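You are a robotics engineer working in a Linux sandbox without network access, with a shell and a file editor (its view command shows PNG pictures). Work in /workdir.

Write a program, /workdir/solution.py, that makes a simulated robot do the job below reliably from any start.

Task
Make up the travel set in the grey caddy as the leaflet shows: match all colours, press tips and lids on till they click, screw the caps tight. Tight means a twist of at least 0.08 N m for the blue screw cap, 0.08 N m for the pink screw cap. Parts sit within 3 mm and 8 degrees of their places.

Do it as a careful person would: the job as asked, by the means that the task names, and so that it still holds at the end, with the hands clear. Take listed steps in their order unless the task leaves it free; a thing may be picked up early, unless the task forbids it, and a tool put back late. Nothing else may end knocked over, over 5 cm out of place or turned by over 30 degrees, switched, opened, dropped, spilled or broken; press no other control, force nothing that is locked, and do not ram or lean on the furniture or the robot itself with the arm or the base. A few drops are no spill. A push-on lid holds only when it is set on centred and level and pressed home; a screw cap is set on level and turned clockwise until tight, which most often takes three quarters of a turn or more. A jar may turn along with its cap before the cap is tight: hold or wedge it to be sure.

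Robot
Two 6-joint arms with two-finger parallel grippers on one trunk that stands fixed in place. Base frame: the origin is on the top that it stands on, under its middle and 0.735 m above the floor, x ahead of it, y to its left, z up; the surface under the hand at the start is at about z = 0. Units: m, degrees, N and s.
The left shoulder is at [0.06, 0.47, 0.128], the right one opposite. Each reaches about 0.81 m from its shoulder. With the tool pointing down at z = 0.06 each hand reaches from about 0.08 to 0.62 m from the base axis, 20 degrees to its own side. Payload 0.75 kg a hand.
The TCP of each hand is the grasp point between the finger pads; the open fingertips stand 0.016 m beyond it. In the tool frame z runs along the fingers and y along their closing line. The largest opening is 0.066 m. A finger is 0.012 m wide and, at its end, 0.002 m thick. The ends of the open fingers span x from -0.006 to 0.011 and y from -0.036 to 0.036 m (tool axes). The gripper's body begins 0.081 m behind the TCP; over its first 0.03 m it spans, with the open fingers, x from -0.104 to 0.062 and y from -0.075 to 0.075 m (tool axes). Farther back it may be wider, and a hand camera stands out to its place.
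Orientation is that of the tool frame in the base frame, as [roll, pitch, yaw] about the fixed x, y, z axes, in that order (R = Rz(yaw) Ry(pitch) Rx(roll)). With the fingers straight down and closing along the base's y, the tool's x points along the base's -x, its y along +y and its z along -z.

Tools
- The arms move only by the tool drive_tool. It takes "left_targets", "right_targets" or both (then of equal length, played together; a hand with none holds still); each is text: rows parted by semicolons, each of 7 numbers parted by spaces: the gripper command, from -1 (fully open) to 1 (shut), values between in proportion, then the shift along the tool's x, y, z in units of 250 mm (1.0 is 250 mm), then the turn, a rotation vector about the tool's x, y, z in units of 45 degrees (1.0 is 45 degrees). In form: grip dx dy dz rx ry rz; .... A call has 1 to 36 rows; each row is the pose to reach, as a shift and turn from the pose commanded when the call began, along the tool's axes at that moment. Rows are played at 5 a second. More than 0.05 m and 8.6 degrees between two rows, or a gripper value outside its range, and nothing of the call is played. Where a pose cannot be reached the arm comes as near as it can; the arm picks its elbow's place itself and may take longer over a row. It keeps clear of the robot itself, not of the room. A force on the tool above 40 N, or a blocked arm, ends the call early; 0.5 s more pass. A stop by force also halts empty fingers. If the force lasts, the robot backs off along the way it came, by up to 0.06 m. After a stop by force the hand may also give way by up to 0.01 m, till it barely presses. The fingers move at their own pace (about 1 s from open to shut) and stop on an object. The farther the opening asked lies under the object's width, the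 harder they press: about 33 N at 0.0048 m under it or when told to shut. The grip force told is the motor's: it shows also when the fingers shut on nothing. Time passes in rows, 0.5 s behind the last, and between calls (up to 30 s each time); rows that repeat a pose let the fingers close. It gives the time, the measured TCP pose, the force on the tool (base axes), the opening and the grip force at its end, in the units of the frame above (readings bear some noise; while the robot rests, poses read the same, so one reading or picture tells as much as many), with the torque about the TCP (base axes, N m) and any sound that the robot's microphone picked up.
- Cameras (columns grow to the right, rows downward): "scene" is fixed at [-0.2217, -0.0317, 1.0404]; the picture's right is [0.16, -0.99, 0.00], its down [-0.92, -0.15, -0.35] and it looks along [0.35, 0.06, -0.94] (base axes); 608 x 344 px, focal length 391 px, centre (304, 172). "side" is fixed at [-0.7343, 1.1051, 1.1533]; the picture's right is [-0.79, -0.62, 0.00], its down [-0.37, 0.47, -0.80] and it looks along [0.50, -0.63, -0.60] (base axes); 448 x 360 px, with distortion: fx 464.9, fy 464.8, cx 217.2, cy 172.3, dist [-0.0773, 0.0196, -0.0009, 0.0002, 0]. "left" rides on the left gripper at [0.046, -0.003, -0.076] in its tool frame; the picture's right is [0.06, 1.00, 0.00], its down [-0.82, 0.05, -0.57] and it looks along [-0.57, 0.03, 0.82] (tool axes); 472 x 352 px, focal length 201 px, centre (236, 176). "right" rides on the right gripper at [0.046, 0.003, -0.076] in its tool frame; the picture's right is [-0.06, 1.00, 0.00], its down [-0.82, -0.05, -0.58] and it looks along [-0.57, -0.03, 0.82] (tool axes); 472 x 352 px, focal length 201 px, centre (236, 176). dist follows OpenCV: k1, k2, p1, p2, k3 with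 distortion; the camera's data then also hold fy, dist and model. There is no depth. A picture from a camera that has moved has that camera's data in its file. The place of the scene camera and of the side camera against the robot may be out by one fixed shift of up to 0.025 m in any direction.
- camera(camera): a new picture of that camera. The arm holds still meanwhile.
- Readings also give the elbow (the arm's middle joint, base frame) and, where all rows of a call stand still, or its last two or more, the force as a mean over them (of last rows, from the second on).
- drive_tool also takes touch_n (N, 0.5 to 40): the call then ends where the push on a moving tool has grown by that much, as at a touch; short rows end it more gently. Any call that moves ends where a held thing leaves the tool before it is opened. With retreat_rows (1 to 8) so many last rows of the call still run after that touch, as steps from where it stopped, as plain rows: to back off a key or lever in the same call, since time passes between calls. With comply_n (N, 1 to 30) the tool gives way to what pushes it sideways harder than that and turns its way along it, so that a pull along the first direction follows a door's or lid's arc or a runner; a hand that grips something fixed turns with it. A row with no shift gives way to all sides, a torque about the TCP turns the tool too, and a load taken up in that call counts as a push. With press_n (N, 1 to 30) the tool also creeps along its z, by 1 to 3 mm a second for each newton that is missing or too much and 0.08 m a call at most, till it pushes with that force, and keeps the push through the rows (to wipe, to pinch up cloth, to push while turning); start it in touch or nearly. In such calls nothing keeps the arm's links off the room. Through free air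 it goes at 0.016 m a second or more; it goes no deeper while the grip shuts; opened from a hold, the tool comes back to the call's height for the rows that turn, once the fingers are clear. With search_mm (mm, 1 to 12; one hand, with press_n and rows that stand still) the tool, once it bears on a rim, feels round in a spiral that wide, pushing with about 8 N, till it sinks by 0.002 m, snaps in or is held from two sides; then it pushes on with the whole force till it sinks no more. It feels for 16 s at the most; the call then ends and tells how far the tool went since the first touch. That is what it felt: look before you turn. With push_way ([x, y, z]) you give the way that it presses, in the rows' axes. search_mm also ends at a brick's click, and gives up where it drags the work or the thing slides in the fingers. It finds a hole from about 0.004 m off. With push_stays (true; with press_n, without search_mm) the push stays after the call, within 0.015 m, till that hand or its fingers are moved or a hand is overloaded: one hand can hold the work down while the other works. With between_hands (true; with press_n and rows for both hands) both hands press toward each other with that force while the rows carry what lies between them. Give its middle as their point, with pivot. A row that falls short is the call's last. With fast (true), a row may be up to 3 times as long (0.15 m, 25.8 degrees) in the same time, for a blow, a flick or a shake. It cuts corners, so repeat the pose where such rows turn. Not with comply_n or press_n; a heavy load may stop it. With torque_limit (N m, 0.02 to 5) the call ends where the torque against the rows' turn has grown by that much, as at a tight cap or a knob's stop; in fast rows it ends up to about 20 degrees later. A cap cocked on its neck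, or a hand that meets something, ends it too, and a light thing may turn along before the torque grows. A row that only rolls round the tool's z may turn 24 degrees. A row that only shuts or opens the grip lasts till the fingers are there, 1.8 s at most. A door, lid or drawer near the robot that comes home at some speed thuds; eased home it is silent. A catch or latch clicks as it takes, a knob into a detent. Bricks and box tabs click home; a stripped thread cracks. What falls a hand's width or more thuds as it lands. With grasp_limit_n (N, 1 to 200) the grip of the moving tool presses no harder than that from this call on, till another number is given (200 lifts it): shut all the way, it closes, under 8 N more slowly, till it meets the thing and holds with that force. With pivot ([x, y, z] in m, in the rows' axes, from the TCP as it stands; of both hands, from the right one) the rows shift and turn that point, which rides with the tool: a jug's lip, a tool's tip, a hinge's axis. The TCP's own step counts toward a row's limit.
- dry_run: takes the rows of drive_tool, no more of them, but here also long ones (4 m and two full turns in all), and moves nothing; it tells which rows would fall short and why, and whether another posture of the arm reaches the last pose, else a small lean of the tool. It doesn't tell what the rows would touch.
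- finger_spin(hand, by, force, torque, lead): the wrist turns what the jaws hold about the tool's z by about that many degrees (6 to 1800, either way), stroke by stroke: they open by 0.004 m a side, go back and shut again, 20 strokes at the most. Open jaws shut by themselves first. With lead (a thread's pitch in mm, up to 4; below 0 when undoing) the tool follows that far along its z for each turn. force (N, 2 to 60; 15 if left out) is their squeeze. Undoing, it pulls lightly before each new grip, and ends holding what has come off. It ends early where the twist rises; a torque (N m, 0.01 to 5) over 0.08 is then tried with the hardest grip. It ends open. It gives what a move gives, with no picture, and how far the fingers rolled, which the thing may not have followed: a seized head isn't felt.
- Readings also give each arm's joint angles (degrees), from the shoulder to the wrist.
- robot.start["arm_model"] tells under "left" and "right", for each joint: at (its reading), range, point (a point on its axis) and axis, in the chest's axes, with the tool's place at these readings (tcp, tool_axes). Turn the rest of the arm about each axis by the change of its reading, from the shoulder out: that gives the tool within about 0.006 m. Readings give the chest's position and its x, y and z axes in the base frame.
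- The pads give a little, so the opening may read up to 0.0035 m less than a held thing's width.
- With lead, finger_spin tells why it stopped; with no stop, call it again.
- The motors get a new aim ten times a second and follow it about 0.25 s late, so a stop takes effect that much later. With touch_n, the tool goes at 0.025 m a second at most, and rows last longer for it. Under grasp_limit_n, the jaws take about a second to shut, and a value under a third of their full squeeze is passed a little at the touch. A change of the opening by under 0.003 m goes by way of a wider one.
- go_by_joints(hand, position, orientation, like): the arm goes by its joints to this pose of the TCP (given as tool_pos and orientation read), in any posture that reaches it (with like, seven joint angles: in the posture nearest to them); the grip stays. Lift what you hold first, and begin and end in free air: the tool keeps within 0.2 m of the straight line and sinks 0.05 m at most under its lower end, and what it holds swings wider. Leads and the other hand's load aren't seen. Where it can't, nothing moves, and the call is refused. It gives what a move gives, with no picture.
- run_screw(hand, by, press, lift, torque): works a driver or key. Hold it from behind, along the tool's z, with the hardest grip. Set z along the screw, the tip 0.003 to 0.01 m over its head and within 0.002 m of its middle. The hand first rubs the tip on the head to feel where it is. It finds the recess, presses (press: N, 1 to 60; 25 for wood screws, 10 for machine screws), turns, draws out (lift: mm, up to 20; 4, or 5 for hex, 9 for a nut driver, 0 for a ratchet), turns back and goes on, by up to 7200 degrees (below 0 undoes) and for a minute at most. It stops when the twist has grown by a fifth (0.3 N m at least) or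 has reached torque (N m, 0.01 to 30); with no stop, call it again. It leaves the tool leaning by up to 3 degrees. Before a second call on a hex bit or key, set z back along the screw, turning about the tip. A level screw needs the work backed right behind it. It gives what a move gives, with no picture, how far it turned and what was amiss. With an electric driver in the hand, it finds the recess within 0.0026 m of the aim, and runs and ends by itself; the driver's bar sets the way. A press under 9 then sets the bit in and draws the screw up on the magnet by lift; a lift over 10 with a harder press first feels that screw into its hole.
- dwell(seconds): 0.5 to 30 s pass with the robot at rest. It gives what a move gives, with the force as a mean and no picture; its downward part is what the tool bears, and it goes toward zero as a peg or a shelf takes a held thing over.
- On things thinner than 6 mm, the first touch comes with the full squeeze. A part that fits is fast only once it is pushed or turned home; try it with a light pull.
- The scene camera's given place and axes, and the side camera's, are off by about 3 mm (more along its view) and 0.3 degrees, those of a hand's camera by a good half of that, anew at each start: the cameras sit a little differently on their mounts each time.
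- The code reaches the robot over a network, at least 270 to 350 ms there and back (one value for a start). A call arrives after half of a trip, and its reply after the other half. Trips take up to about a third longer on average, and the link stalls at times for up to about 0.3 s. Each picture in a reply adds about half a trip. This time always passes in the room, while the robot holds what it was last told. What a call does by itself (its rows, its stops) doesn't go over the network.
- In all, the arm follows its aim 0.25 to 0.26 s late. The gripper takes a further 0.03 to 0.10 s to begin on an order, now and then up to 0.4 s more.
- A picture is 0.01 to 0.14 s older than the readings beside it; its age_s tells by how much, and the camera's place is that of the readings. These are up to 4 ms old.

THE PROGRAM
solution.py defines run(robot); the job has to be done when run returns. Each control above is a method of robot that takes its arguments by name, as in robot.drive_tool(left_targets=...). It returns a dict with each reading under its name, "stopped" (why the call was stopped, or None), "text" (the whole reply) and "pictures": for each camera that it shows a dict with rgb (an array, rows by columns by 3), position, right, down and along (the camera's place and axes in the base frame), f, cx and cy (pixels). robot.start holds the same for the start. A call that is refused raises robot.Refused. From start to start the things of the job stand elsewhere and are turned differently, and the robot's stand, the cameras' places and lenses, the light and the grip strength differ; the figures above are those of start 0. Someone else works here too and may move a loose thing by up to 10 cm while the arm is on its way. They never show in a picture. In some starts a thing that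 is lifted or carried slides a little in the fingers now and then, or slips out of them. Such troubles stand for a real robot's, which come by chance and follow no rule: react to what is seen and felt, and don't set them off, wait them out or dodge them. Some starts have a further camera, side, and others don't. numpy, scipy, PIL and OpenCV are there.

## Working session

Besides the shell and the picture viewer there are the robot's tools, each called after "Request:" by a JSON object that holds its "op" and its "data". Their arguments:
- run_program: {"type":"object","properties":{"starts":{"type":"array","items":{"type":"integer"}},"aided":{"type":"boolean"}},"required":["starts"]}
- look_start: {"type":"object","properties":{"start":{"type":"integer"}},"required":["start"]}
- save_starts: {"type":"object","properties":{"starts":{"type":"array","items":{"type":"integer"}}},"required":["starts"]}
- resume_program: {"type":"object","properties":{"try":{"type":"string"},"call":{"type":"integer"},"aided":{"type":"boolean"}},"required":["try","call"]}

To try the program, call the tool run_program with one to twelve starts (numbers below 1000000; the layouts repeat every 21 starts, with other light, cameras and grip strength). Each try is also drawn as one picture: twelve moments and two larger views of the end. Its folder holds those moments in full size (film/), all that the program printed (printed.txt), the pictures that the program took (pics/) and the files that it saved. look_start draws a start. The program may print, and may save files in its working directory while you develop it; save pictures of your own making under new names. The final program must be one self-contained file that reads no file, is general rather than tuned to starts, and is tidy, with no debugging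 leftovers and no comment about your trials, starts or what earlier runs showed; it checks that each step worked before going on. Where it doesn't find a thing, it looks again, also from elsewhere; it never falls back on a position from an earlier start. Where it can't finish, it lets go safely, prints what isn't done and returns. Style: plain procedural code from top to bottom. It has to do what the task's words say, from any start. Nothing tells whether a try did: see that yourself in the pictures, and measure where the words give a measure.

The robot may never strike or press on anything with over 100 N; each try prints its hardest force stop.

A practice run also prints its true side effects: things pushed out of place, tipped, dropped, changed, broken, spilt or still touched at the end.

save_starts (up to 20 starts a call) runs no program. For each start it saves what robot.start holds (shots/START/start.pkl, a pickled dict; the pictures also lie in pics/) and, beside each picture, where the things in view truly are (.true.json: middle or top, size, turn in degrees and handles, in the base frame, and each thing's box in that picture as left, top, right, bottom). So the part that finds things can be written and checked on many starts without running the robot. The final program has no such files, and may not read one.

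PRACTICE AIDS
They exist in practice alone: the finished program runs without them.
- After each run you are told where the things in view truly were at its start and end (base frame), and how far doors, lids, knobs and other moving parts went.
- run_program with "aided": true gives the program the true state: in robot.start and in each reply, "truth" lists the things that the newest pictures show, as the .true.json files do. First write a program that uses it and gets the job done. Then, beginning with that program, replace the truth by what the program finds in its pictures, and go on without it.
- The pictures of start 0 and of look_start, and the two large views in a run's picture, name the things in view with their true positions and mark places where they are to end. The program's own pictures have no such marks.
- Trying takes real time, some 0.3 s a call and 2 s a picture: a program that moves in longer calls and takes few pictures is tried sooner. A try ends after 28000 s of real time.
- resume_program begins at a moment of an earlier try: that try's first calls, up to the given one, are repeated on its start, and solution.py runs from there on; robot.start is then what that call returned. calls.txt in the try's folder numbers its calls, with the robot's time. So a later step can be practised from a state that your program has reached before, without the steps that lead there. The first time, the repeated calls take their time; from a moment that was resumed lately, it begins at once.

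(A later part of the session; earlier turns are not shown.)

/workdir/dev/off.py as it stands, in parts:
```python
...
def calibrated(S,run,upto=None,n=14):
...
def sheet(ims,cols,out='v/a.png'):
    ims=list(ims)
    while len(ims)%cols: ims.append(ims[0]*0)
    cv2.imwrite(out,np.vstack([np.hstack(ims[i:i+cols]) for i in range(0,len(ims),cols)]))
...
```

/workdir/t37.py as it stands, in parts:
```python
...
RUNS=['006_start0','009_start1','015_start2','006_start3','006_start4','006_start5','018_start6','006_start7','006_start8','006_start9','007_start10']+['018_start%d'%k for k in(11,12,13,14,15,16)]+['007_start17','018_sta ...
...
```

```bash
cd /workdir && cat src/5_find.py src/6_plan.py src/7_handle.py src/9_run.py
```

```text
# ---------------------------------------------------------------- finding things

def blobs(view, colour, least=4):
    """Middle (pixels) and area of each patch of this colour."""
    mask = ((tone(view, colour) > 0) & (view['fingers'] == 0)).astype(np.uint8)
    _, _, stats, middles = cv2.connectedComponentsWithStats(mask)
    keep = stats[1:, cv2.CC_STAT_AREA] >= least
    return middles[1:][keep], stats[1:, cv2.CC_STAT_AREA][keep]


def on_level(view, at, height):
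    """Where the rays through these pixels meet a level plane."""
    rays = rotated(view['camera'], np.c_[(at - view['middle']) / view['focal'], np.ones(len(at))])
    eye = view['camera'][:3, 3]
    return eye + rays * ((height - eye[Z]) / np.minimum(rays[:, Z], -1e-3))[..., None]


def on_table(points):
    return (points[..., X] > -0.13) & (points[..., X] < 0.52) & (abs(points[..., Y]) < 0.56)


def caddy_in(view, guesses=()):
    """The caddy's pose as this one view has it, found by pairs of its coloured dots; None if it doesn't show."""
    eye, dots, guesses = view['camera'][:3, 3], [], list(guesses)
    for colour in ('blue', 'pink', 'green'):
        at, areas = blobs(view, colour, 3)
        points = on_level(view, at, CADDY_TOP * MM)
        usual = np.pi * (DOTS[colour][2] * MM * view['focal'] / mapped(inverse(view['camera']), points)[:, Z]) ** 2
        keep = on_table(points) & (areas < 2.5 * usual) & (areas > 0.15 * usual)
        dots += [(np.r_[DOTS[colour][:2], CADDY_TOP] * MM, point) for point in points[keep]]
    for k, (own_a, a) in enumerate(dots):
        for own_b, b in dots[:k]:
            scale = length(own_b - own_a) / length(b - a)
            if 0.82 < scale < 1.22:
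                yaw = np.arctan2(*(b - a)[1::-1]) - np.arctan2(*(own_b - own_a)[1::-1])
                guesses.append(shift(*(eye + scale * (a - eye))) @ turn(Z, yaw) @ shift(*-own_a))
    quick = [fit('caddy', guess, [view], (8, 8, 8, 4, 4, 4), reaches=(6, 4), things={}) for guess in guesses]
    best = None
    for trial in sorted(quick, key=lambda trial: -trial['count'])[:3]:
        trial = fit('caddy', trial['pose'], [view], (20, 20, 20, 8, 8, 8), reaches=(5, 3, 3, 2, 1.5), things={})
        if trial['share'] > 0.6 and trial['count'] > (best['count'] if best else 70):
            best = trial
    return best


def calibrate(sightings):
    """Fits both arms' joint errors and camera mounts to sightings of the caddy; gives the caddy's pose."""
    spread = np.r_[[3 * DEG] * 6, [2 * MM] * 3, [0.2 * DEG] * 3, 0.025 * DEG, 0.02 * DEG, 0.12 * DEG, 4 * MM, 4 * MM, 1.5 * MM]
    guess = upright(shift(z=-sightings[0]['pose'][Z, 3]) @ sightings[0]['pose'])

    def adopt(values):
        for hand, own in zip(HANDS, values[:36].reshape(2, 18) * spread):
            arms[hand].update(error=own[:6], mount=arms[hand]['given mount'] @ nudged(pose(), own[6:12]),
                              flex=FLEX + [0, own[12], own[13], own[14], own[14], 0], base=shift(*own[15:]))
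        return nudged(guess, [values[36] * 0.05, values[37] * 0.05, 0, 0, 0, values[38] * 0.2])

    def misses(values):
        caddy, result = adopt(values), [values]
        for hand in HANDS:
            own = [s for s in sightings if s['view']['hand'] == hand]
            if own:
                cameras = tool_pose(hand, np.array([s['view']['q'] for s in own])) @ arms[hand]['mount']
                result += [s['scale'] @ offset(camera @ s['seen'], caddy) for s, camera in zip(own, cameras)]
        return np.concatenate(result)

    for sighting in sightings:
        play_of_joints = jacobian(sighting['view']['hand'], sighting['view']['q'], guess[:3, 3]) * 0.04 * DEG
        doubt = np.linalg.inv(sighting['information'] + np.eye(6)) + play_of_joints @ play_of_joints.T
        sighting['scale'] = np.linalg.cholesky(np.linalg.inv(doubt)).T
    values = least_squares(misses, np.zeros(39), max_nfev=8).x
    values = least_squares(misses, values, loss='soft_l1', max_nfev=10).x
    for sighting, miss in zip(sorted(sightings, key=lambda s: s['view']['hand']), misses(values)[39:].reshape(-1, 6)):
        sighting['miss'] = length(miss)
    return adopt(values)


def balance_colours(views):
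    for hand in HANDS:
        colours = np.vstack([view['raw'][::4, ::4][view['fingers'][::4, ::4] == 0] for view in views if view['hand'] == hand])
        plain = colours[(colours.min(1) > 100) & (colours.max(1) < 245) & (colours.min(1) > 0.72 * colours.max(1))]
        cast = np.median(plain / plain.mean(1, keepdims=True), 0)
        arms[hand]['balance'] = cast.max() / cast


def sight_caddy(views, guesses=()):
    sightings = []
    for view in views:
        found = caddy_in(prepare(view), guesses)
        if found:
            sightings.append({**found, 'view': view, 'seen': inverse(view['camera']) @ found['pose']})
    return sightings


# ---------------------------------------------------------------- planning grasps

FINGERTIP, PAD_MIDDLE = 16 * MM, 2.5 * MM
# Per kind of part: its width between the pads, the step of its symmetry about its axis (0: round, 360: none), the step
# of the closing lines about that axis, and where it may be pinched (x, z, and how far behind the fingertips).
GRIPS = {'bottle': (26, 90, 90, ((0, 40, 7), (0, 36, 4))),
         'tip': (11, 0, 0, ((0, 14, 4), (0, 15.5, 2))),
         'cap': (23, 0, 0, ((0, 21, 8), (0, 19, 4))),
         'lid': (29, 0, 0, ((0, 6.5, 4),)),
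         'case': (24, 360, 15, ((18, 13, 3), (-18, 13, 3))),
         'mirror': (4, 360, 180, ((0, 48, 7),)),
         'applicator': (12, 0, 0, ((0, 38, 6),))}
SLANTS = np.array([0, 12, -12, 24, -24, 36, -36, 48, -48, 60, -60, 72, -72, 84, -84]) * DEG


def kind(name):
    return name.split()[-1]


def raised(frame, height):
    return shift(z=height) @ frame


def hold_of(pinch, slant, spin):
    """A part's pose in the tool frame."""
    x, z, inset = np.array(pinch) * MM
    return shift(PAD_MIDDLE, 0, FINGERTIP - inset) @ turn(Y, np.pi + slant) @ turn(Z, -spin) @ shift(-x, 0, -z)


def comfort(hand, tools, opening, things, load=None):
    """Joint readings for each series of tool poses, and a cost that grows near limits and obstacles (inf: impossible)."""
    q = joints_for(hand, tools)
    spare = np.minimum(q - JOINT_RANGE[0], JOINT_RANGE[1] - q) / DEG
    cost = (np.clip(1 - spare / [12, 12, 28, 20, 25, 15], 0, 1) ** 2).sum(-1).max(-1) * 3
    cost[~(spare > [4, 4, 6, 4, 4, 4]).all((-1, -2))] = np.inf
    cost[~(abs(np.diff(q, axis=-2)) < 35 * DEG).all((-1, -2))] = np.inf
    good = np.isfinite(cost)
    if good.any():
        flat = q[good].reshape(-1, 6)
        body = {name: frame for name, frame in things.items() if name in FURNITURE and name != 'table' or name == 'leaflet'}
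        floor = {name: frame for name, frame in things.items() if name in ('table', 'left board', 'right board', 'caddy')}
        rest = {name: frame for name, frame in things.items() if name not in body and name not in floor}
        for group, least, ample, other_q in ((body, 4, 16, home(other_hand(hand))), (floor, 0.5, 3, None), (rest, 1, 7, None)):
            gaps = clearance(hand, flat, opening, group, load, ample * MM, other_q).reshape(good.sum(), -1).min(1) / MM
            cost[good] += np.where(gaps < least, np.inf, 3 * ((ample - gaps) / (ample - least)) ** 2)
    return q, cost


def cheapest(hand, tools, openings, things):
    """Cost of each series of tool poses with the best of the openings (each with its own cost), and that opening."""
    costs = np.array([comfort(hand, tools, opening, things)[1] + extra for opening, extra in openings])
    return costs.min(0), np.array(openings)[costs.argmin(0), 0]


def plans_for(name, goal, depth, hands=HANDS):
    """Ways to pick the part up and set it down at the goal, coming from depth above it; the best first."""
    width, symmetry, spin_step, pinches = GRIPS[kind(name)]
    width, frame, things = width * MM, place[name], all_but(name)
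    spins = np.arange(0, 360, spin_step or 15) * DEG
    turns = np.arange(0, 360, symmetry or 15) * DEG
    finger = FINGER_BALLS + [0, width / 2, 0, 0]
    balls = np.vstack([finger, finger * [1, -1, 1, 1], HAND_BALLS])
    plans = []
    for pinch in pinches:
        holds = hold_of(pinch, SLANTS[:, None], spins)
        fits = (depth_outside(name, holds, balls[:, :3]) - balls[:, 3]).min(-1) > -0.6 * MM
        picks = frame @ inverse(holds)
        fits &= (picks[..., Z, Z] < -0.45) & (abs(picks[..., Z, Y]) < 0.4)
        slants, spun = np.nonzero(fits)
        if not len(slants):
            continue
        picks, holds = picks[fits], holds[fits]
        downs = goal @ turn(Z, turns) @ inverse(holds)[:, None]
        keys = slants if symmetry < 360 else np.arange(len(slants))
        _, firsts, which = np.unique(keys, return_index=True, return_inverse=True)
        for hand in hands:
            series = np.stack([picks @ shift(z=-0.045), picks @ shift(z=-0.02), picks, raised(picks, 0.025)], 1)
            pick_costs, openings = cheapest(hand, series, ((width + 0.018, 0), (width + 0.011, 0.6), (width + 0.006, 1.8)), things)
            pick_costs += (lean(picks @ turn(X, np.pi)) / (40 * DEG)) ** 2 + (picks[:, Z, Y] / 0.2) ** 2
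            if not np.isfinite(pick_costs).any():
                continue
            series = np.stack([raised(downs[firsts], height) for height in (0, depth / 2 + 0.01, depth + 0.025)], 2)
            down_costs, releases = cheapest(hand, series.reshape(-1, 3, 4, 4), ((width + 0.01, 0), (width + 0.005, 0.5)), things)
            down_costs, releases = down_costs.reshape(len(firsts), -1), releases.reshape(len(firsts), -1)
            for k in np.flatnonzero(np.isfinite(pick_costs)):
                best = down_costs[which[k]].argmin()
                cost = pick_costs[k] + down_costs[which[k], best] + ((SLANTS[slants[k]] - 4 * DEG) / (35 * DEG)) ** 2
                if np.isfinite(cost):
                    plans.append({'cost': cost, 'hand': hand, 'pinch': pinch, 'slant': SLANTS[slants[k]], 'spin': spins[spun[k]],
                                  'opening': openings[k], 'release': releases[which[k], best],
                                  'turn': turns[best] + spins[spun[firsts[which[k]]]] - spins[spun[k]]})
    return sorted(plans, key=lambda plan: plan['cost'])


# ---------------------------------------------------------------- keeping track

# Per part: what it goes into or onto, where it sits there, and how far that lies under the mouth.
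SEATS = {'blue bottle': ('caddy', (*POCKETS['blue bottle'], 8), 20), 'pink bottle': ('caddy', (*POCKETS['pink bottle'], 8), 20),
         'blue tip': ('blue bottle', (0, 0, 59), 7), 'pink tip': ('pink bottle', (0, 0, 59), 7),
         'blue cap': ('blue bottle', (0, 0, 55), 11), 'pink cap': ('pink bottle', (0, 0, 55), 11),
         'case': ('caddy', (*POCKETS['case'], 20), 8),
         'green lid': ('case', (*WELLS['green lid'], 9), 8), 'white lid': ('case', (*WELLS['white lid'], 9), 8),
         'mirror': ('caddy', (*POCKETS['mirror'], 10), 18), 'applicator': ('caddy', (*POCKETS['applicator'], 8), 20)}


def seat_of(name):
    host, spot, _ = SEATS[name]
    return place[host] @ shift(*np.array(spot) * MM)


def centre_of(name, frame):
    return pose(position=mapped(frame, SHAPES[name]['centre']))


def move_with_riders(name, frame):
    for rider in session['seated']:
        if SEATS[rider][0] == name:
            move_with_riders(rider, frame @ inverse(place[name]) @ place[rider])
    place[name] = nudged(pose(Rotation.from_matrix(frame[:3, :3]).as_matrix(), frame[:3, 3]), np.zeros(6))


def refit_caddy(view):
    level = upright(place['caddy'])
    level[Z, 3] = 0
    found = fit('caddy', level, [view], (3, 3, 1, 0.4, 0.4, 2), start=place['caddy'], reaches=(8, 5, 3, 2, 1.5))
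    dbg('  caddy', found['share'], found['count'], found['move'])
    if found['share'] > 0.6 and found['count'] > 40:
        move_with_riders('caddy', found['pose'])


def refit_seated(name, view):
    """Finds where a seated part stands within the play of its pocket."""
    seat = seat_of(name)
    seat = seat @ turn(Z, np.round(heading(inverse(seat) @ place[name]) / (90 * DEG)) * 90 * DEG)
    found = fit(name, seat, [view], (0.25, 0.25, 0.1, 0.5, 0.5, 0.5), reaches=(4, 3, 2, 1.5))
    dbg('  seated', name, found['share'], found['count'], found['move'])
    move_with_riders(name, found['pose'])


def refit_loose(name, expected, views):
    """Fits a loose part; one that is found to stand upright is taken to do so exactly."""
    found = fit(name, expected, views, (4, 4, 1, 3, 3, 5), centre_of(name, expected), reaches=(10, 7, 5, 3, 2, 1.5))
    if lean(found['pose']) < (12 if kind(name) in ('tip', 'mirror', 'applicator') else 3.5) * DEG:
        level = upright(found['pose'])
        level[Z, 3] = expected[Z, 3]
        found = fit(name, level, views, (2, 2, 0.6, 0.25, 0.25, 3), reaches=(3, 2, 1.5))
    dbg('  loose', name, found['share'], found['count'], offset(found['pose'], expected) / [MM, MM, MM, DEG, DEG, DEG])
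    return found


def refit_held(hand, view):
    """Notices where the part has slid in the fingers."""
    arm = arms[hand]
    name, expected = arm['part'], view['tool'] @ arm['hold']
    pivot = view['tool'] @ shift(PAD_MIDDLE, 0, 0.011)
    firm = fit(name, expected, [view], (0.3, 0.2, 0.1, 0.1, 0.2, 0.3), pivot, reaches=(2, 1.5))
    slid = fit(name, expected, [view], (2, 0.2, 3, 0.2, 4, 2), pivot, reaches=(9, 6, 4, 3, 2, 1.5))
    dbg('  held', name, firm['share'], firm['count'], firm['move'], 'or', slid['count'], slid['move'])
    if slid['count'] > 1.2 * firm['count'] + 6:
        dbg('  SLID')
        place[name] = slid['pose']
        arm['hold'] = inverse(view['tool']) @ slid['pose']


# ---------------------------------------------------------------- handling parts

# Per kind of part, on its way in: its tilt, how far its low edge starts short of the wall, and how far that edge stands out.
ENTRIES = {'bottle': (9, 2.2, 16), 'tip': (13, 1.6, 4.2), 'cap': (5, -1.2, 11), 'case': (7, 2.5, 33), 'lid': (7, -2, 14.5),
           'mirror': (13, 2, 18.4), 'applicator': (12, 2, 5.9)}
UP = np.array([0, 0, 1.0])


def grasp_pose(name, plan):
    return place[name] @ inverse(hold_of(plan['pinch'], plan['slant'], plan['spin']))


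def between_pads(name, hold, plan):
    """A part's pose in the tool once the pads have squared it up."""
    pinch = np.array([plan['pinch'][0], 0, plan['pinch'][1]]) * MM
    own = rotated(inverse(hold), [0, 1, 0]) * [1, 1, 0]
    if kind(name) in ('bottle', 'mirror'):
        own = np.round(own)
    twist = np.cross(rotated(hold, unit(own)), [0, 1, 0])
    return nudged(hold @ shift(*pinch), np.r_[0, -mapped(hold, pinch)[Y], 0, twist]) @ shift(*-pinch)


def pick(name, plan):
    hand, expected = plan['hand'], place[name]
    arm = arms[hand]
    travel(hand, joints_for(hand, grasp_pose(name, plan) @ shift(z=-0.045)), plan['opening'])
    views = []
    for back in (0.018, 0):
        views.append(look(hand))
        place[name] = refit_loose(name, expected, views)['pose']
        glide(hand, grasp_pose(name, plan) @ shift(z=-back))
    trim(hand, grasp_pose(name, plan), [PAD_MIDDLE, 0, 0.012], 0.9 * MM, 3)
    views.append(look(hand))
    place[name] = refit_loose(name, expected, views)['pose']
    stay(hand, 1, 0.0)
    dbg('  gripped', arm['width'] / MM)
    arm.update(part=name, hold=between_pads(name, inverse(tool_pose(hand)) @ place[name], plan))
    dbg('  hold', offset(arm['hold'], hold_of(plan['pinch'], plan['slant'], plan['spin'])) / [MM, MM, MM, DEG, DEG, DEG])
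    glide(hand, raised(tool_pose(hand), 0.03))
    refit_held(hand, look(hand))


def sight_seat(hand):
    view = look(hand)
    refit_caddy(view)
    host = SEATS[arms[hand]['part']][0]
    if host != 'caddy':
        refit_seated(host, view)
    refit_held(hand, view)


def mouth_of(name, plan):
    return seat_of(name) @ shift(z=SEATS[name][2] * MM) @ turn(Z, plan['turn'])


def leaning(mouth, way, back, height, tilt):
    return nudged(mouth, np.r_[height * UP - back * way, tilt * np.cross(UP, way)])


def ways_in(name, plan):
    """Directions in which the part may lean on its way in, the best first; the arm is stiffest along its own length."""
    hand, mouth = plan['hand'], mouth_of(name, plan)
    tilt, back, _ = np.array(ENTRIES[kind(name)]) * [DEG, MM, MM]
    outward = unit((mouth[:3, 3] - SHOULDER[hand]) * [1, 1, 0])
    if kind(name) in ('bottle', 'case', 'mirror'):
        ways = rotated(turn(Z, np.arange(45, 360, 90) * DEG), mouth[:3, 0])
    else:
        ways = rotated(turn(Z, np.arange(0, 360, 30) * DEG), outward)
    tools = np.array([[leaning(mouth, way, back, height, tilt) for height in (0.001, 0.02)] for way in ways]) @ inverse(arms[hand]['hold'])
    costs = comfort(hand, tools, arms[hand]['width'], all_but(name))[1] + 2 * (1 - abs(ways @ outward)) - 0.3 * ways @ outward * np.sign(back)
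    return ways[np.argsort(costs)[:np.isfinite(costs).sum()]], outward


def insert(name, plan):
    """Dips the part's low edge into the mouth, slides it to the wall, and straightens it on the way down."""
    hand = plan['hand']
    arm = arms[hand]
    tilt, back, reach = np.array(ENTRIES[kind(name)]) * [DEG, MM, MM]
    ways, outward = ways_in(name, plan)

    def hover(height):
        return leaning(mouth_of(name, plan), way, back, reach * np.sin(tilt) + height, tilt) @ inverse(arm['hold'])

    def sunk():
        return mouth_of(name, plan)[Z, 3] - place[name][Z, 3]

    def rel():
        o=offset(place[name],mouth_of(name,plan));A=np.array([way,np.cross(UP,way),[0,0,1]]);return np.r_[A@o[:3]/MM,A@o[3:]/DEG]

    way = ways[0]
    dbg('  way', way, outward)
    travel(hand, joints_for(hand, hover(0.035 if kind(name) == 'cap' else 0.022)))
    sight_seat(hand)
    if kind(name) == 'cap':
        trim(hand, hover(0.021), arm['hold'][:3, 3], 1.2 * MM)
    for attempt in range(5):
        way = ways[attempt // 2 % len(ways)]
        glide(hand, hover(0.005), 0.04)
        sight_seat(hand)
        trim(hand, hover(0.004 if kind(name) == 'cap' else 0.003), arm['hold'][:3, 3], 0.9 * MM)
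        dbg('  hover', rel())
        mouth, slide = mouth_of(name, plan), way * np.sign(back)
        push = slide + 1.2 * outward * (slide @ outward)
        for level in np.array([0, -1.5, -3]) * MM:
            felt = bear(hand, leaning(mouth, way, back, level, tilt), -2 * UP, 2 if level else 3)
            dbg('  dip', rel(), felt)
            if felt > 2.4:
                break
        touched = sunk()
        felt = bear(hand, leaning(mouth, way, 0, level, tilt), push - 2 * UP, 4)
        dbg('  slide', rel(), felt)
        felt = bear(hand, raised(mouth, level - 0.001), push - 2.5 * UP, 5)
        dbg('  straight', rel(), felt)
        felt = bear(hand, raised(mouth, -0.005), 0.2 * push - UP, 3)
        dbg('  sink', rel(), felt)
        if sunk() > 4.5 * MM or sunk() > max(2.5 * MM, touched + 1.5 * MM):
            break
        glide(hand, raised(tool_pose(hand), 0.005))
    else:
        raise Trouble('the %s does not go in' % name)
    return rel


def let_go(hand, opening):
    arm = arms[hand]
    follow(hand, arm['q'][None], free=False)
    stay(hand, 1, opening)
    arm['part'] = None
    glide(hand, raised(tool_pose(hand), 0.04))


# ---------------------------------------------------------------- the job

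# Tool poses of the right hand (x, y, z, yaw, pitch, roll) that show the table, and the caddy from all sides.
SURVEY = ((0.11, -0.17, 0.18, -30, 10, -20), (0.15, 0, 0.16, -30, -20, -10), (0.11, -0.11, 0.16, 75, -20, -20),
          (0.14, -0.22, 0.16, 75, 20, 30), (0.15, -0.06, 0.15, 180, -10, 0), (0.21, -0.08, 0.17, 165, -30, -30),
          (0.26, -0.26, 0.24, 165, 30, 20))


def begin(robot):
    session.clear()
    session.update(robot=robot, views=[], heard=[], seated=[])
    place.clear()
    place.update(FURNITURE, leaflet=shift(0.355, 0, 0) @ turn(Z, -90 * DEG) @ LEAFLET_PANEL)
    for hand in HANDS:
        arms[hand] = {'sure': False, 'bias': np.zeros(6), 'error': np.zeros(6), 'flex': np.zeros(6), 'base': pose(), 'balance': np.ones(3, np.float32),
                      'opening': OPEN, 'part': None}
        picture = robot.start['pictures'].get(hand) or robot.camera(camera=hand)['pictures'][hand]
        arms[hand]['mount'] = arms[hand]['given mount'] = inverse(read_pose(robot.start, hand)) @ camera_pose(picture)
    note(robot.start)


def survey_pictures():
    views = []
    for hand in sorted(HANDS, key=lambda hand: -abs(tool_pose(hand)[Y, 3])):
        travel(hand, home(hand), OPEN)
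    for hand in HANDS:
        for spot in SURVEY:
            mirrored = np.multiply(spot, (1, -1, 1, -1, 1, -1) if hand == 'left' else 1)
            travel(hand, joints_for(hand, pointing_down(*mirrored)))
            stay(hand, 1)
            views.append(look(hand))
        travel(hand, home(hand))
    return views


def run(robot):
    begin(robot)
    survey_pictures()
```

```bash
cd /workdir && cat dev/rec.py dev/aid.py dev/off.py dev/x1.py dev/x2.py t37.py; ls runs
```

```text
# ======== development only
import pickle as _pickle, time as _time, traceback as _tb
_out = []
def dbg(*a):
    s = ' '.join(np.array2string(x, precision=2, suppress_small=True, max_line_width=200) if isinstance(x, np.ndarray) else ('%.2f' % x if isinstance(x, float) else str(x)) for x in a)
    if _out:
        print('[%d %.0f]' % (len(_out[1]) - 1, _out[2][0]), s, file=_out[0], flush=True)
    else:
        print(s)
def _slim(r):
    r = dict(r)
    if r.get('pictures'):
        r['pictures'] = {k: {a: b for a, b in p.items() if a != 'rgb'} for k, p in r['pictures'].items()}
    return r
class _Rec:
    def __init__(s, robot):
        s.r = robot; s.start = robot.start; s.Refused = robot.Refused
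    def __getattr__(s, name):
        def call(**k):
            try:
                r = getattr(s.r, name)(**k)
            except s.r.Refused as e:
                dbg('REFUSED', name, str(e)[:300]); _out[3].append((len(_out[1]), name, str(e))); raise
            _out[1].append((name, k, _slim(r)))
            _out[2][0] = r.get('t', _out[2][0])
            extra = [l for l in r['text'].split('\n') if l and not l.startswith(('left_', 'right_', 'chest', 't:', 'right joints', 'left joints'))]
            if name != 'camera' and (extra or r['stopped']) and not (name == 'dry_run' and 'short' not in r['text']):
                dbg('   >', name, ' | '.join(extra)[:400])
            return r
        return call
_job = run
def run(robot):
    _out[:] = [open('dbg.txt', 'w'), [('start', {}, dict(robot.start))], [0.0], []]
    t0, c0 = _time.time(), _time.process_time()
    try:
        (globals().get('experiment') or _job)(_Rec(robot))
    except Exception:
        dbg(_tb.format_exc()); print(_tb.format_exc()[-600:])
    dbg('real %.0f cpu %.0f' % (_time.time() - t0, _time.process_time() - c0))
    _pickle.dump((_out[1], _out[3]), open('log.pkl', 'wb'))

NAMES={'travel caddy':'caddy','flat lens case':'case','pocket mirror':'mirror','lens applicator':'applicator','travel set leaflet':'leaflet','first travel set parts board':'left board','second travel set parts board':'right board'}
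def short(n): return NAMES.get(n) or n.split()[0]+' '+n.split()[-1]
def all_truth():
    d={}
    for e in _out[1]:
        for t in e[2].get('truth') or []: d[short(t['name'])]=t
    return d
def calibrate_all(views):
    for h in HANDS: learn_mount(h,views)
    balance_colours(views);sg=sight_caddy(views);c=calibrate(sg);sg=sight_caddy(views,[c]);place['caddy']=calibrate(sg)
    dbg('misses',np.array([x['miss'] for x in sg]))
    for v in views: prepare(v)
def aided_start(robot):
    begin(robot);session['seated']=[]
    views=survey_pictures();calibrate_all(views)
    tr=all_truth();d=place['caddy'][:2,3]-tr['caddy']['centre'][:2]
    for n,t in tr.items():
        if n=='caddy':continue
        T=shift(*(d+t['centre'][:2]),max(0,t['foot_top_z'][0]))@turn(Z,t['yaw']*DEG)
        place[n]=T@LEAFLET_PANEL if n=='leaflet' else T
def checkpoint(tag):
    dbg('CHECKPOINT',tag,'call',len(_out[1])-1)
    _pickle.dump((arms,place,{k:v for k,v in session.items() if k not in('robot','views')}),open('ck_%s.pkl'%tag.replace(' ','_'),'wb'))
def restore(robot,run,tag):
    a,p,s=_pickle.load(open('/workdir/runs/%s/ck_%s.pkl'%(run,tag.replace(' ','_')),'rb'))
    arms.update(a);place.clear();place.update(p);session.update(s,robot=robot,views=[])
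def force(r,hand): return np.array(r.get(hand+'_mean force') or r[hand+'_ft_force'])
import pickle,glob,sys,time,cv2,numpy as np
np.set_printoptions(precision=2,suppress=True,linewidth=190)
def load(run):
    run=run if run.startswith('runs') else 'runs/'+run
    log,ref=pickle.load(open(run+'/log.pkl','rb'))
    files=sorted(f for f in glob.glob(run+'/pics/*.png') if not f.split('/')[-1].startswith('000'))
    k=0
    for name,kw,r in log[1:]:
        if name=='camera':
            r['pictures'][kw['camera']]['rgb']=cv2.imread(files[k])[...,::-1].copy();r['file']=files[k];k+=1
    return log
NAMES={'travel caddy':'caddy','flat lens case':'case','pocket mirror':'mirror','lens applicator':'applicator','travel set leaflet':'leaflet','first travel set parts board':'left board','second travel set parts board':'right board'}
def short(n): return NAMES.get(n) or n.split()[0]+' '+n.split()[-1]
def truths(log,upto=None):
    d={}
    for e in log[:upto]:
        for t in e[2].get('truth') or []: d[short(t['name'])]=t
    return d
class Start:
    def __init__(s,log): s.start=log[0][2]
def views_of(S,log,upto=None):
    "S = the solution module"
    S.begin(Start(log));V=[]
    for i,(name,kw,r) in enumerate(log[:upto]):
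        if name=='camera':
            class R: camera=staticmethod(lambda camera:r)
            S.session['robot']=R;v=S.look(kw['camera']);v['call']=i;V.append(v)
        elif name not in('start','dry_run'): S.note(r)
    return V
import os
def calibrated(S,run,upto=None,n=14):
    "views with the calibration of the first n pictures (cached)"
    log=load(run);V=views_of(S,log,upto);f='v/cal_%s.pkl'%run.replace('runs/','')
    for h in S.HANDS: S.learn_mount(h,V[:n])
    for v in V[n:]: v['q']=S.joints_in_picture(v)
    if not os.path.exists(f):
        S.balance_colours(V[:n]);sg=S.sight_caddy(V[:n]);c=S.calibrate(sg);sg=S.sight_caddy(V[:n],[c]);c=S.calibrate(sg);print(run,'miss',np.array([x['miss'] for x in sg]))
        pickle.dump((c,{h:{k:S.arms[h][k] for k in('error','flex','base','mount','balance')} for h in S.HANDS}),open(f,'wb'))
    c,a=pickle.load(open(f,'rb'))
    for h in a: S.arms[h].update(a[h])
    S.place['caddy']=c
    return log,[S.prepare(v) for v in V]
def true_frame(S,t,tr):
    "truth pose (upright) in the calibrated frame, through the caddy"
    c=tr['caddy'];W=S.place['caddy']@S.inverse(S.shift(*c['centre'][:2],0)@S.turn(2,c['yaw']*S.DEG))
    W=S.shift(*(S.place['caddy'][:2,3]-c['centre'][:2]),0)
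    return W@S.shift(*t['centre'][:2],t['foot_top_z'][0])@S.turn(2,t['yaw']*S.DEG)
def overlay(S,v,names,scale=3,box=None,things=None,frames=None):
    im=cv2.resize(v['raw'][...,::-1],None,fx=scale,fy=scale,interpolation=cv2.INTER_CUBIC)
    for n in names:
        T=(frames or {}).get(n,S.place.get(n))
        if T is None: continue
        p,at,nn,mx,sz=S.edges_in_view(n,T,v,S.all_but(n) if things is None else things)
        for a in at: cv2.circle(im,(int((a[0]+0.5)*scale),int((a[1]+0.5)*scale)),1,(0,0,255),-1)
    return im
def patch_of(S,v,n,T,size=240,r=None,things=None,draw=True):
    loc=S.mapped(S.inverse(v['camera'])@T,S.SHAPES[n]['centre']);u=S.pixels(v,loc)
    r=r or int(min(150,max(12,1.25*S.length(S.SHAPES[n]['half'])*201/S.length(loc))));sc=size/(2*r)
    M=np.array([[sc,0,size/2-sc*u[0]],[0,sc,size/2-sc*u[1]]]);im=cv2.warpAffine(np.ascontiguousarray(v['raw'][...,::-1]),M,(size,size),flags=cv2.INTER_CUBIC)
    if draw:
        for a in S.edges_in_view(n,T,v,S.all_but(n) if things is None else things)[1]: cv2.circle(im,tuple((M@[*a,1]*8).astype(int).tolist()),7,(0,0,255),-1,cv2.LINE_AA,3)
    return im
def sheet(ims,cols,out='v/a.png'):
    ims=list(ims)
    while len(ims)%cols: ims.append(ims[0]*0)
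    cv2.imwrite(out,np.vstack([np.hstack(ims[i:i+cols]) for i in range(0,len(ims),cols)]))
def closeups(S,runs,kind,near=0.17):
    "yields run, name, views near the part (while it stood where it first stood), truth frame, truth"
    for run in runs:
        log,V=calibrated(S,run);tr=truths(log,V[13]['call']+1)
        for n,t in tr.items():
            if not n.endswith(kind): continue
            T=true_frame(S,t,tr);c=S.mapped(T,S.SHAPES[n]['centre']);vs=[]
            for v in V:
                now=truths(log,v['call']+1).get(n)
                if not now or np.abs(np.subtract(now['centre'],t['centre'])).max()>0.0015: continue
                loc=S.mapped(S.inverse(v['camera']),c);u=S.pixels(v,loc)
                if 0.03<loc[2] and S.length(loc)<near and 20<u[0]<450 and 10<u[1]<330 and not S.behind_fingers(v,c,u): vs.append(v)
            yield run,n,vs,T,t

def screw_test(name,plan,rel):
    hand=plan['hand'];arm=arms[hand]
    for k in range(14):
        z=rel()[2]*MM;M=mouth_of(name,plan)
        now=heading(inverse(M)@place[name])
        goal=raised(M,z)@turn(Z,now-30*DEG)
        q=joints_for(hand,goal@inverse(arm['hold']))
        if not within_range(q,5*DEG) or clearance(hand,q,0.023,all_but(name,SEATS[name][0],name.replace('cap','tip')),None,0.02,home(other_hand(hand)))[0]<0.002:
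            dbg('  regrip',q/DEG);follow(hand,arm['q'][None],free=False);stay(hand,1,0.034);arm['part']=None
            for j in range(3): glide(hand,place[name]@turn(Z,60*DEG*(j+1))@inverse(arm['hold']))
            place[name]=place[name]@turn(Z,180*DEG);stay(hand,1,0.0);arm['part']=name;continue
        f=bear(hand,goal,-6*UP,5);r=_out[1][-1][2]
        dbg('  turned',k,rel()[:3],'q6',arm['q'][5]/DEG,'lag',(arm['aim']-arm['q'])[[0,3,5]]/DEG,f,r[hand+'_torque'],arm['width']/MM)
    sight_seat(hand)
def do(name):
    plans=plans_for(name,seat_of(name),SEATS[name][2]*MM)
    if not plans: dbg('NO PLAN',name);return False
    plan=plans[0];dbg(name,{k:(round(float(v),2) if isinstance(v,float) else v) for k,v in plan.items()});hand=plan['hand'];other=other_hand(hand);arm=arms[hand]
    if length(tool_pose(other)[:3,3]-tool_pose(other,home(other))[:3,3])>0.05: travel(other,home(other))
    pick(name,plan);session['heard']=[]
    rel=insert(name,plan);checkpoint('in '+name)
    h=rel()[2]*MM
    while h>-0.03:
        h-=0.003;f=bear(hand,raised(mouth_of(name,plan),h),[0,0,0],2);dbg('  down',h/MM,rel(),f)
        if f>5 or session['heard']: break
    if kind(name) in('tip','lid'):
        for F in(8,12,16,20):
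            if session['heard']: break
            f=bear(hand,raised(mouth_of(name,plan),rel()[2]*MM),[0,0,-F],3);dbg('  press',F,rel(),f)
    if kind(name)=='cap': checkpoint('on '+name);screw_test(name,plan,rel)
    let_go(hand,plan['release']);session['seated'].append(name);v=look(hand);refit_caddy(v);refit_seated(name,v);dbg('  truth',all_truth()[name]['foot_top_z'])
    checkpoint(name)
def experiment(robot):
    aided_start(robot);checkpoint('survey')
    for name in('blue bottle','blue tip','blue cap','case','green lid','white lid','mirror','applicator'):
        do(name)

def experiment(robot):
    restore(robot,'016_start2','t39');name='blue cap';hand='left';arm=arms[hand];plan={'turn':0}
    def rel(): return offset(place[name],mouth_of(name,plan))[:3]/MM
    total=0;M=mouth_of(name,plan)
    def step(a,rows):
        now=heading(inverse(M)@place[name])
        return bear(hand,raised(M,rel()[2]*MM)@turn(Z,now-a*DEG),-6*UP,rows)
    def regrip():
        follow(hand,arm['q'][None],free=False);stay(hand,1,0.034);arm['part']=None
        for j in range(4): glide(hand,place[name]@turn(Z,70*DEG*(j+1))@inverse(arm['hold']))
        place[name]=place[name]@turn(Z,280*DEG);trim(hand,place[name]@inverse(arm['hold']),[0,0,0],1*MM);stay(hand,1,0.0);arm['part']=name;dbg('regripped',arm['q']/DEG,rel())
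    for k in range(60):
        a=12
        if arm['q'][5]/DEG-a<-160: regrip()
        q0=arm['q'][5];f=step(a,2);total+=(q0-arm['q'][5])/DEG;r=_out[1][-1][2]
        dbg('  turned',total,rel(),'lag',(arm['aim']-arm['q'])[5]/DEG,f,r[hand+'_torque'])
        if k%6==0 or abs(r[hand+'_torque'][2])>0.14:
            look(hand);t=all_truth();dbg('   truth',[(n,t[n]['yaw'],t[n]['foot_top_z'][0]) for n in('caddy','blue bottle','blue cap')]);checkpoint('t%d'%k)
        if any('crack' in h for h in session['heard']) or total>500: break
import sys;sys.path.insert(0,'dev')
from off import *
RUNS=['006_start0','009_start1','015_start2','006_start3','006_start4','006_start5','018_start6','006_start7','006_start8','006_start9','007_start10']+['018_start%d'%k for k in(11,12,13,14,15,16)]+['007_start17','018_start18','018_start19']
if __name__=='__main__':
  import solution as S
  for run in RUNS:
    log,V=calibrated(S,run);tr=truths(log,V[13]['call']+1)
    if run==RUNS[0]: print(tr['case'])
    print(run,len(V),[(n,t['tilt']) for n,t in tr.items() if t.get('tilt',0)>1.5],'missing',[n for n in S.SEATS if n not in tr])
002_start0
003_start0
004_start0
004_start13
004_start2
004_start6
005_start0
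006_start0
006_start1
006_start2
006_start3
006_start4
006_start5
006_start6
006_start7
006_start8
006_start9
007_start0
007_start10
007_start17
007_start5
008_start1
008_start2
009_start1
009_start2
010_start1
011_start1
012_start1
013_start1
014_start1
014_start2
014_start3
015_start1
015_start2
015_start8
016_start2
017_start2
018_start11
018_start12
018_start13
018_start14
018_start15
018_start16
018_start18
018_start19
018_start6
```

```bash
cd /workdir && cat > t38.py <<'E'
from t37 import *
import solution as S
run=RUNS[int(sys.argv[1])]
log,V=calibrated(S,run)
sheet([v['rgb'][...,::-1].astype(np.uint8) for v in V[:14]]+[cv2.resize(log[0][2]['pictures']['scene']['rgb'][...,::-1],(472,352))],4)
E
python t38.py 12 && echo ok
```

```text
ok
```

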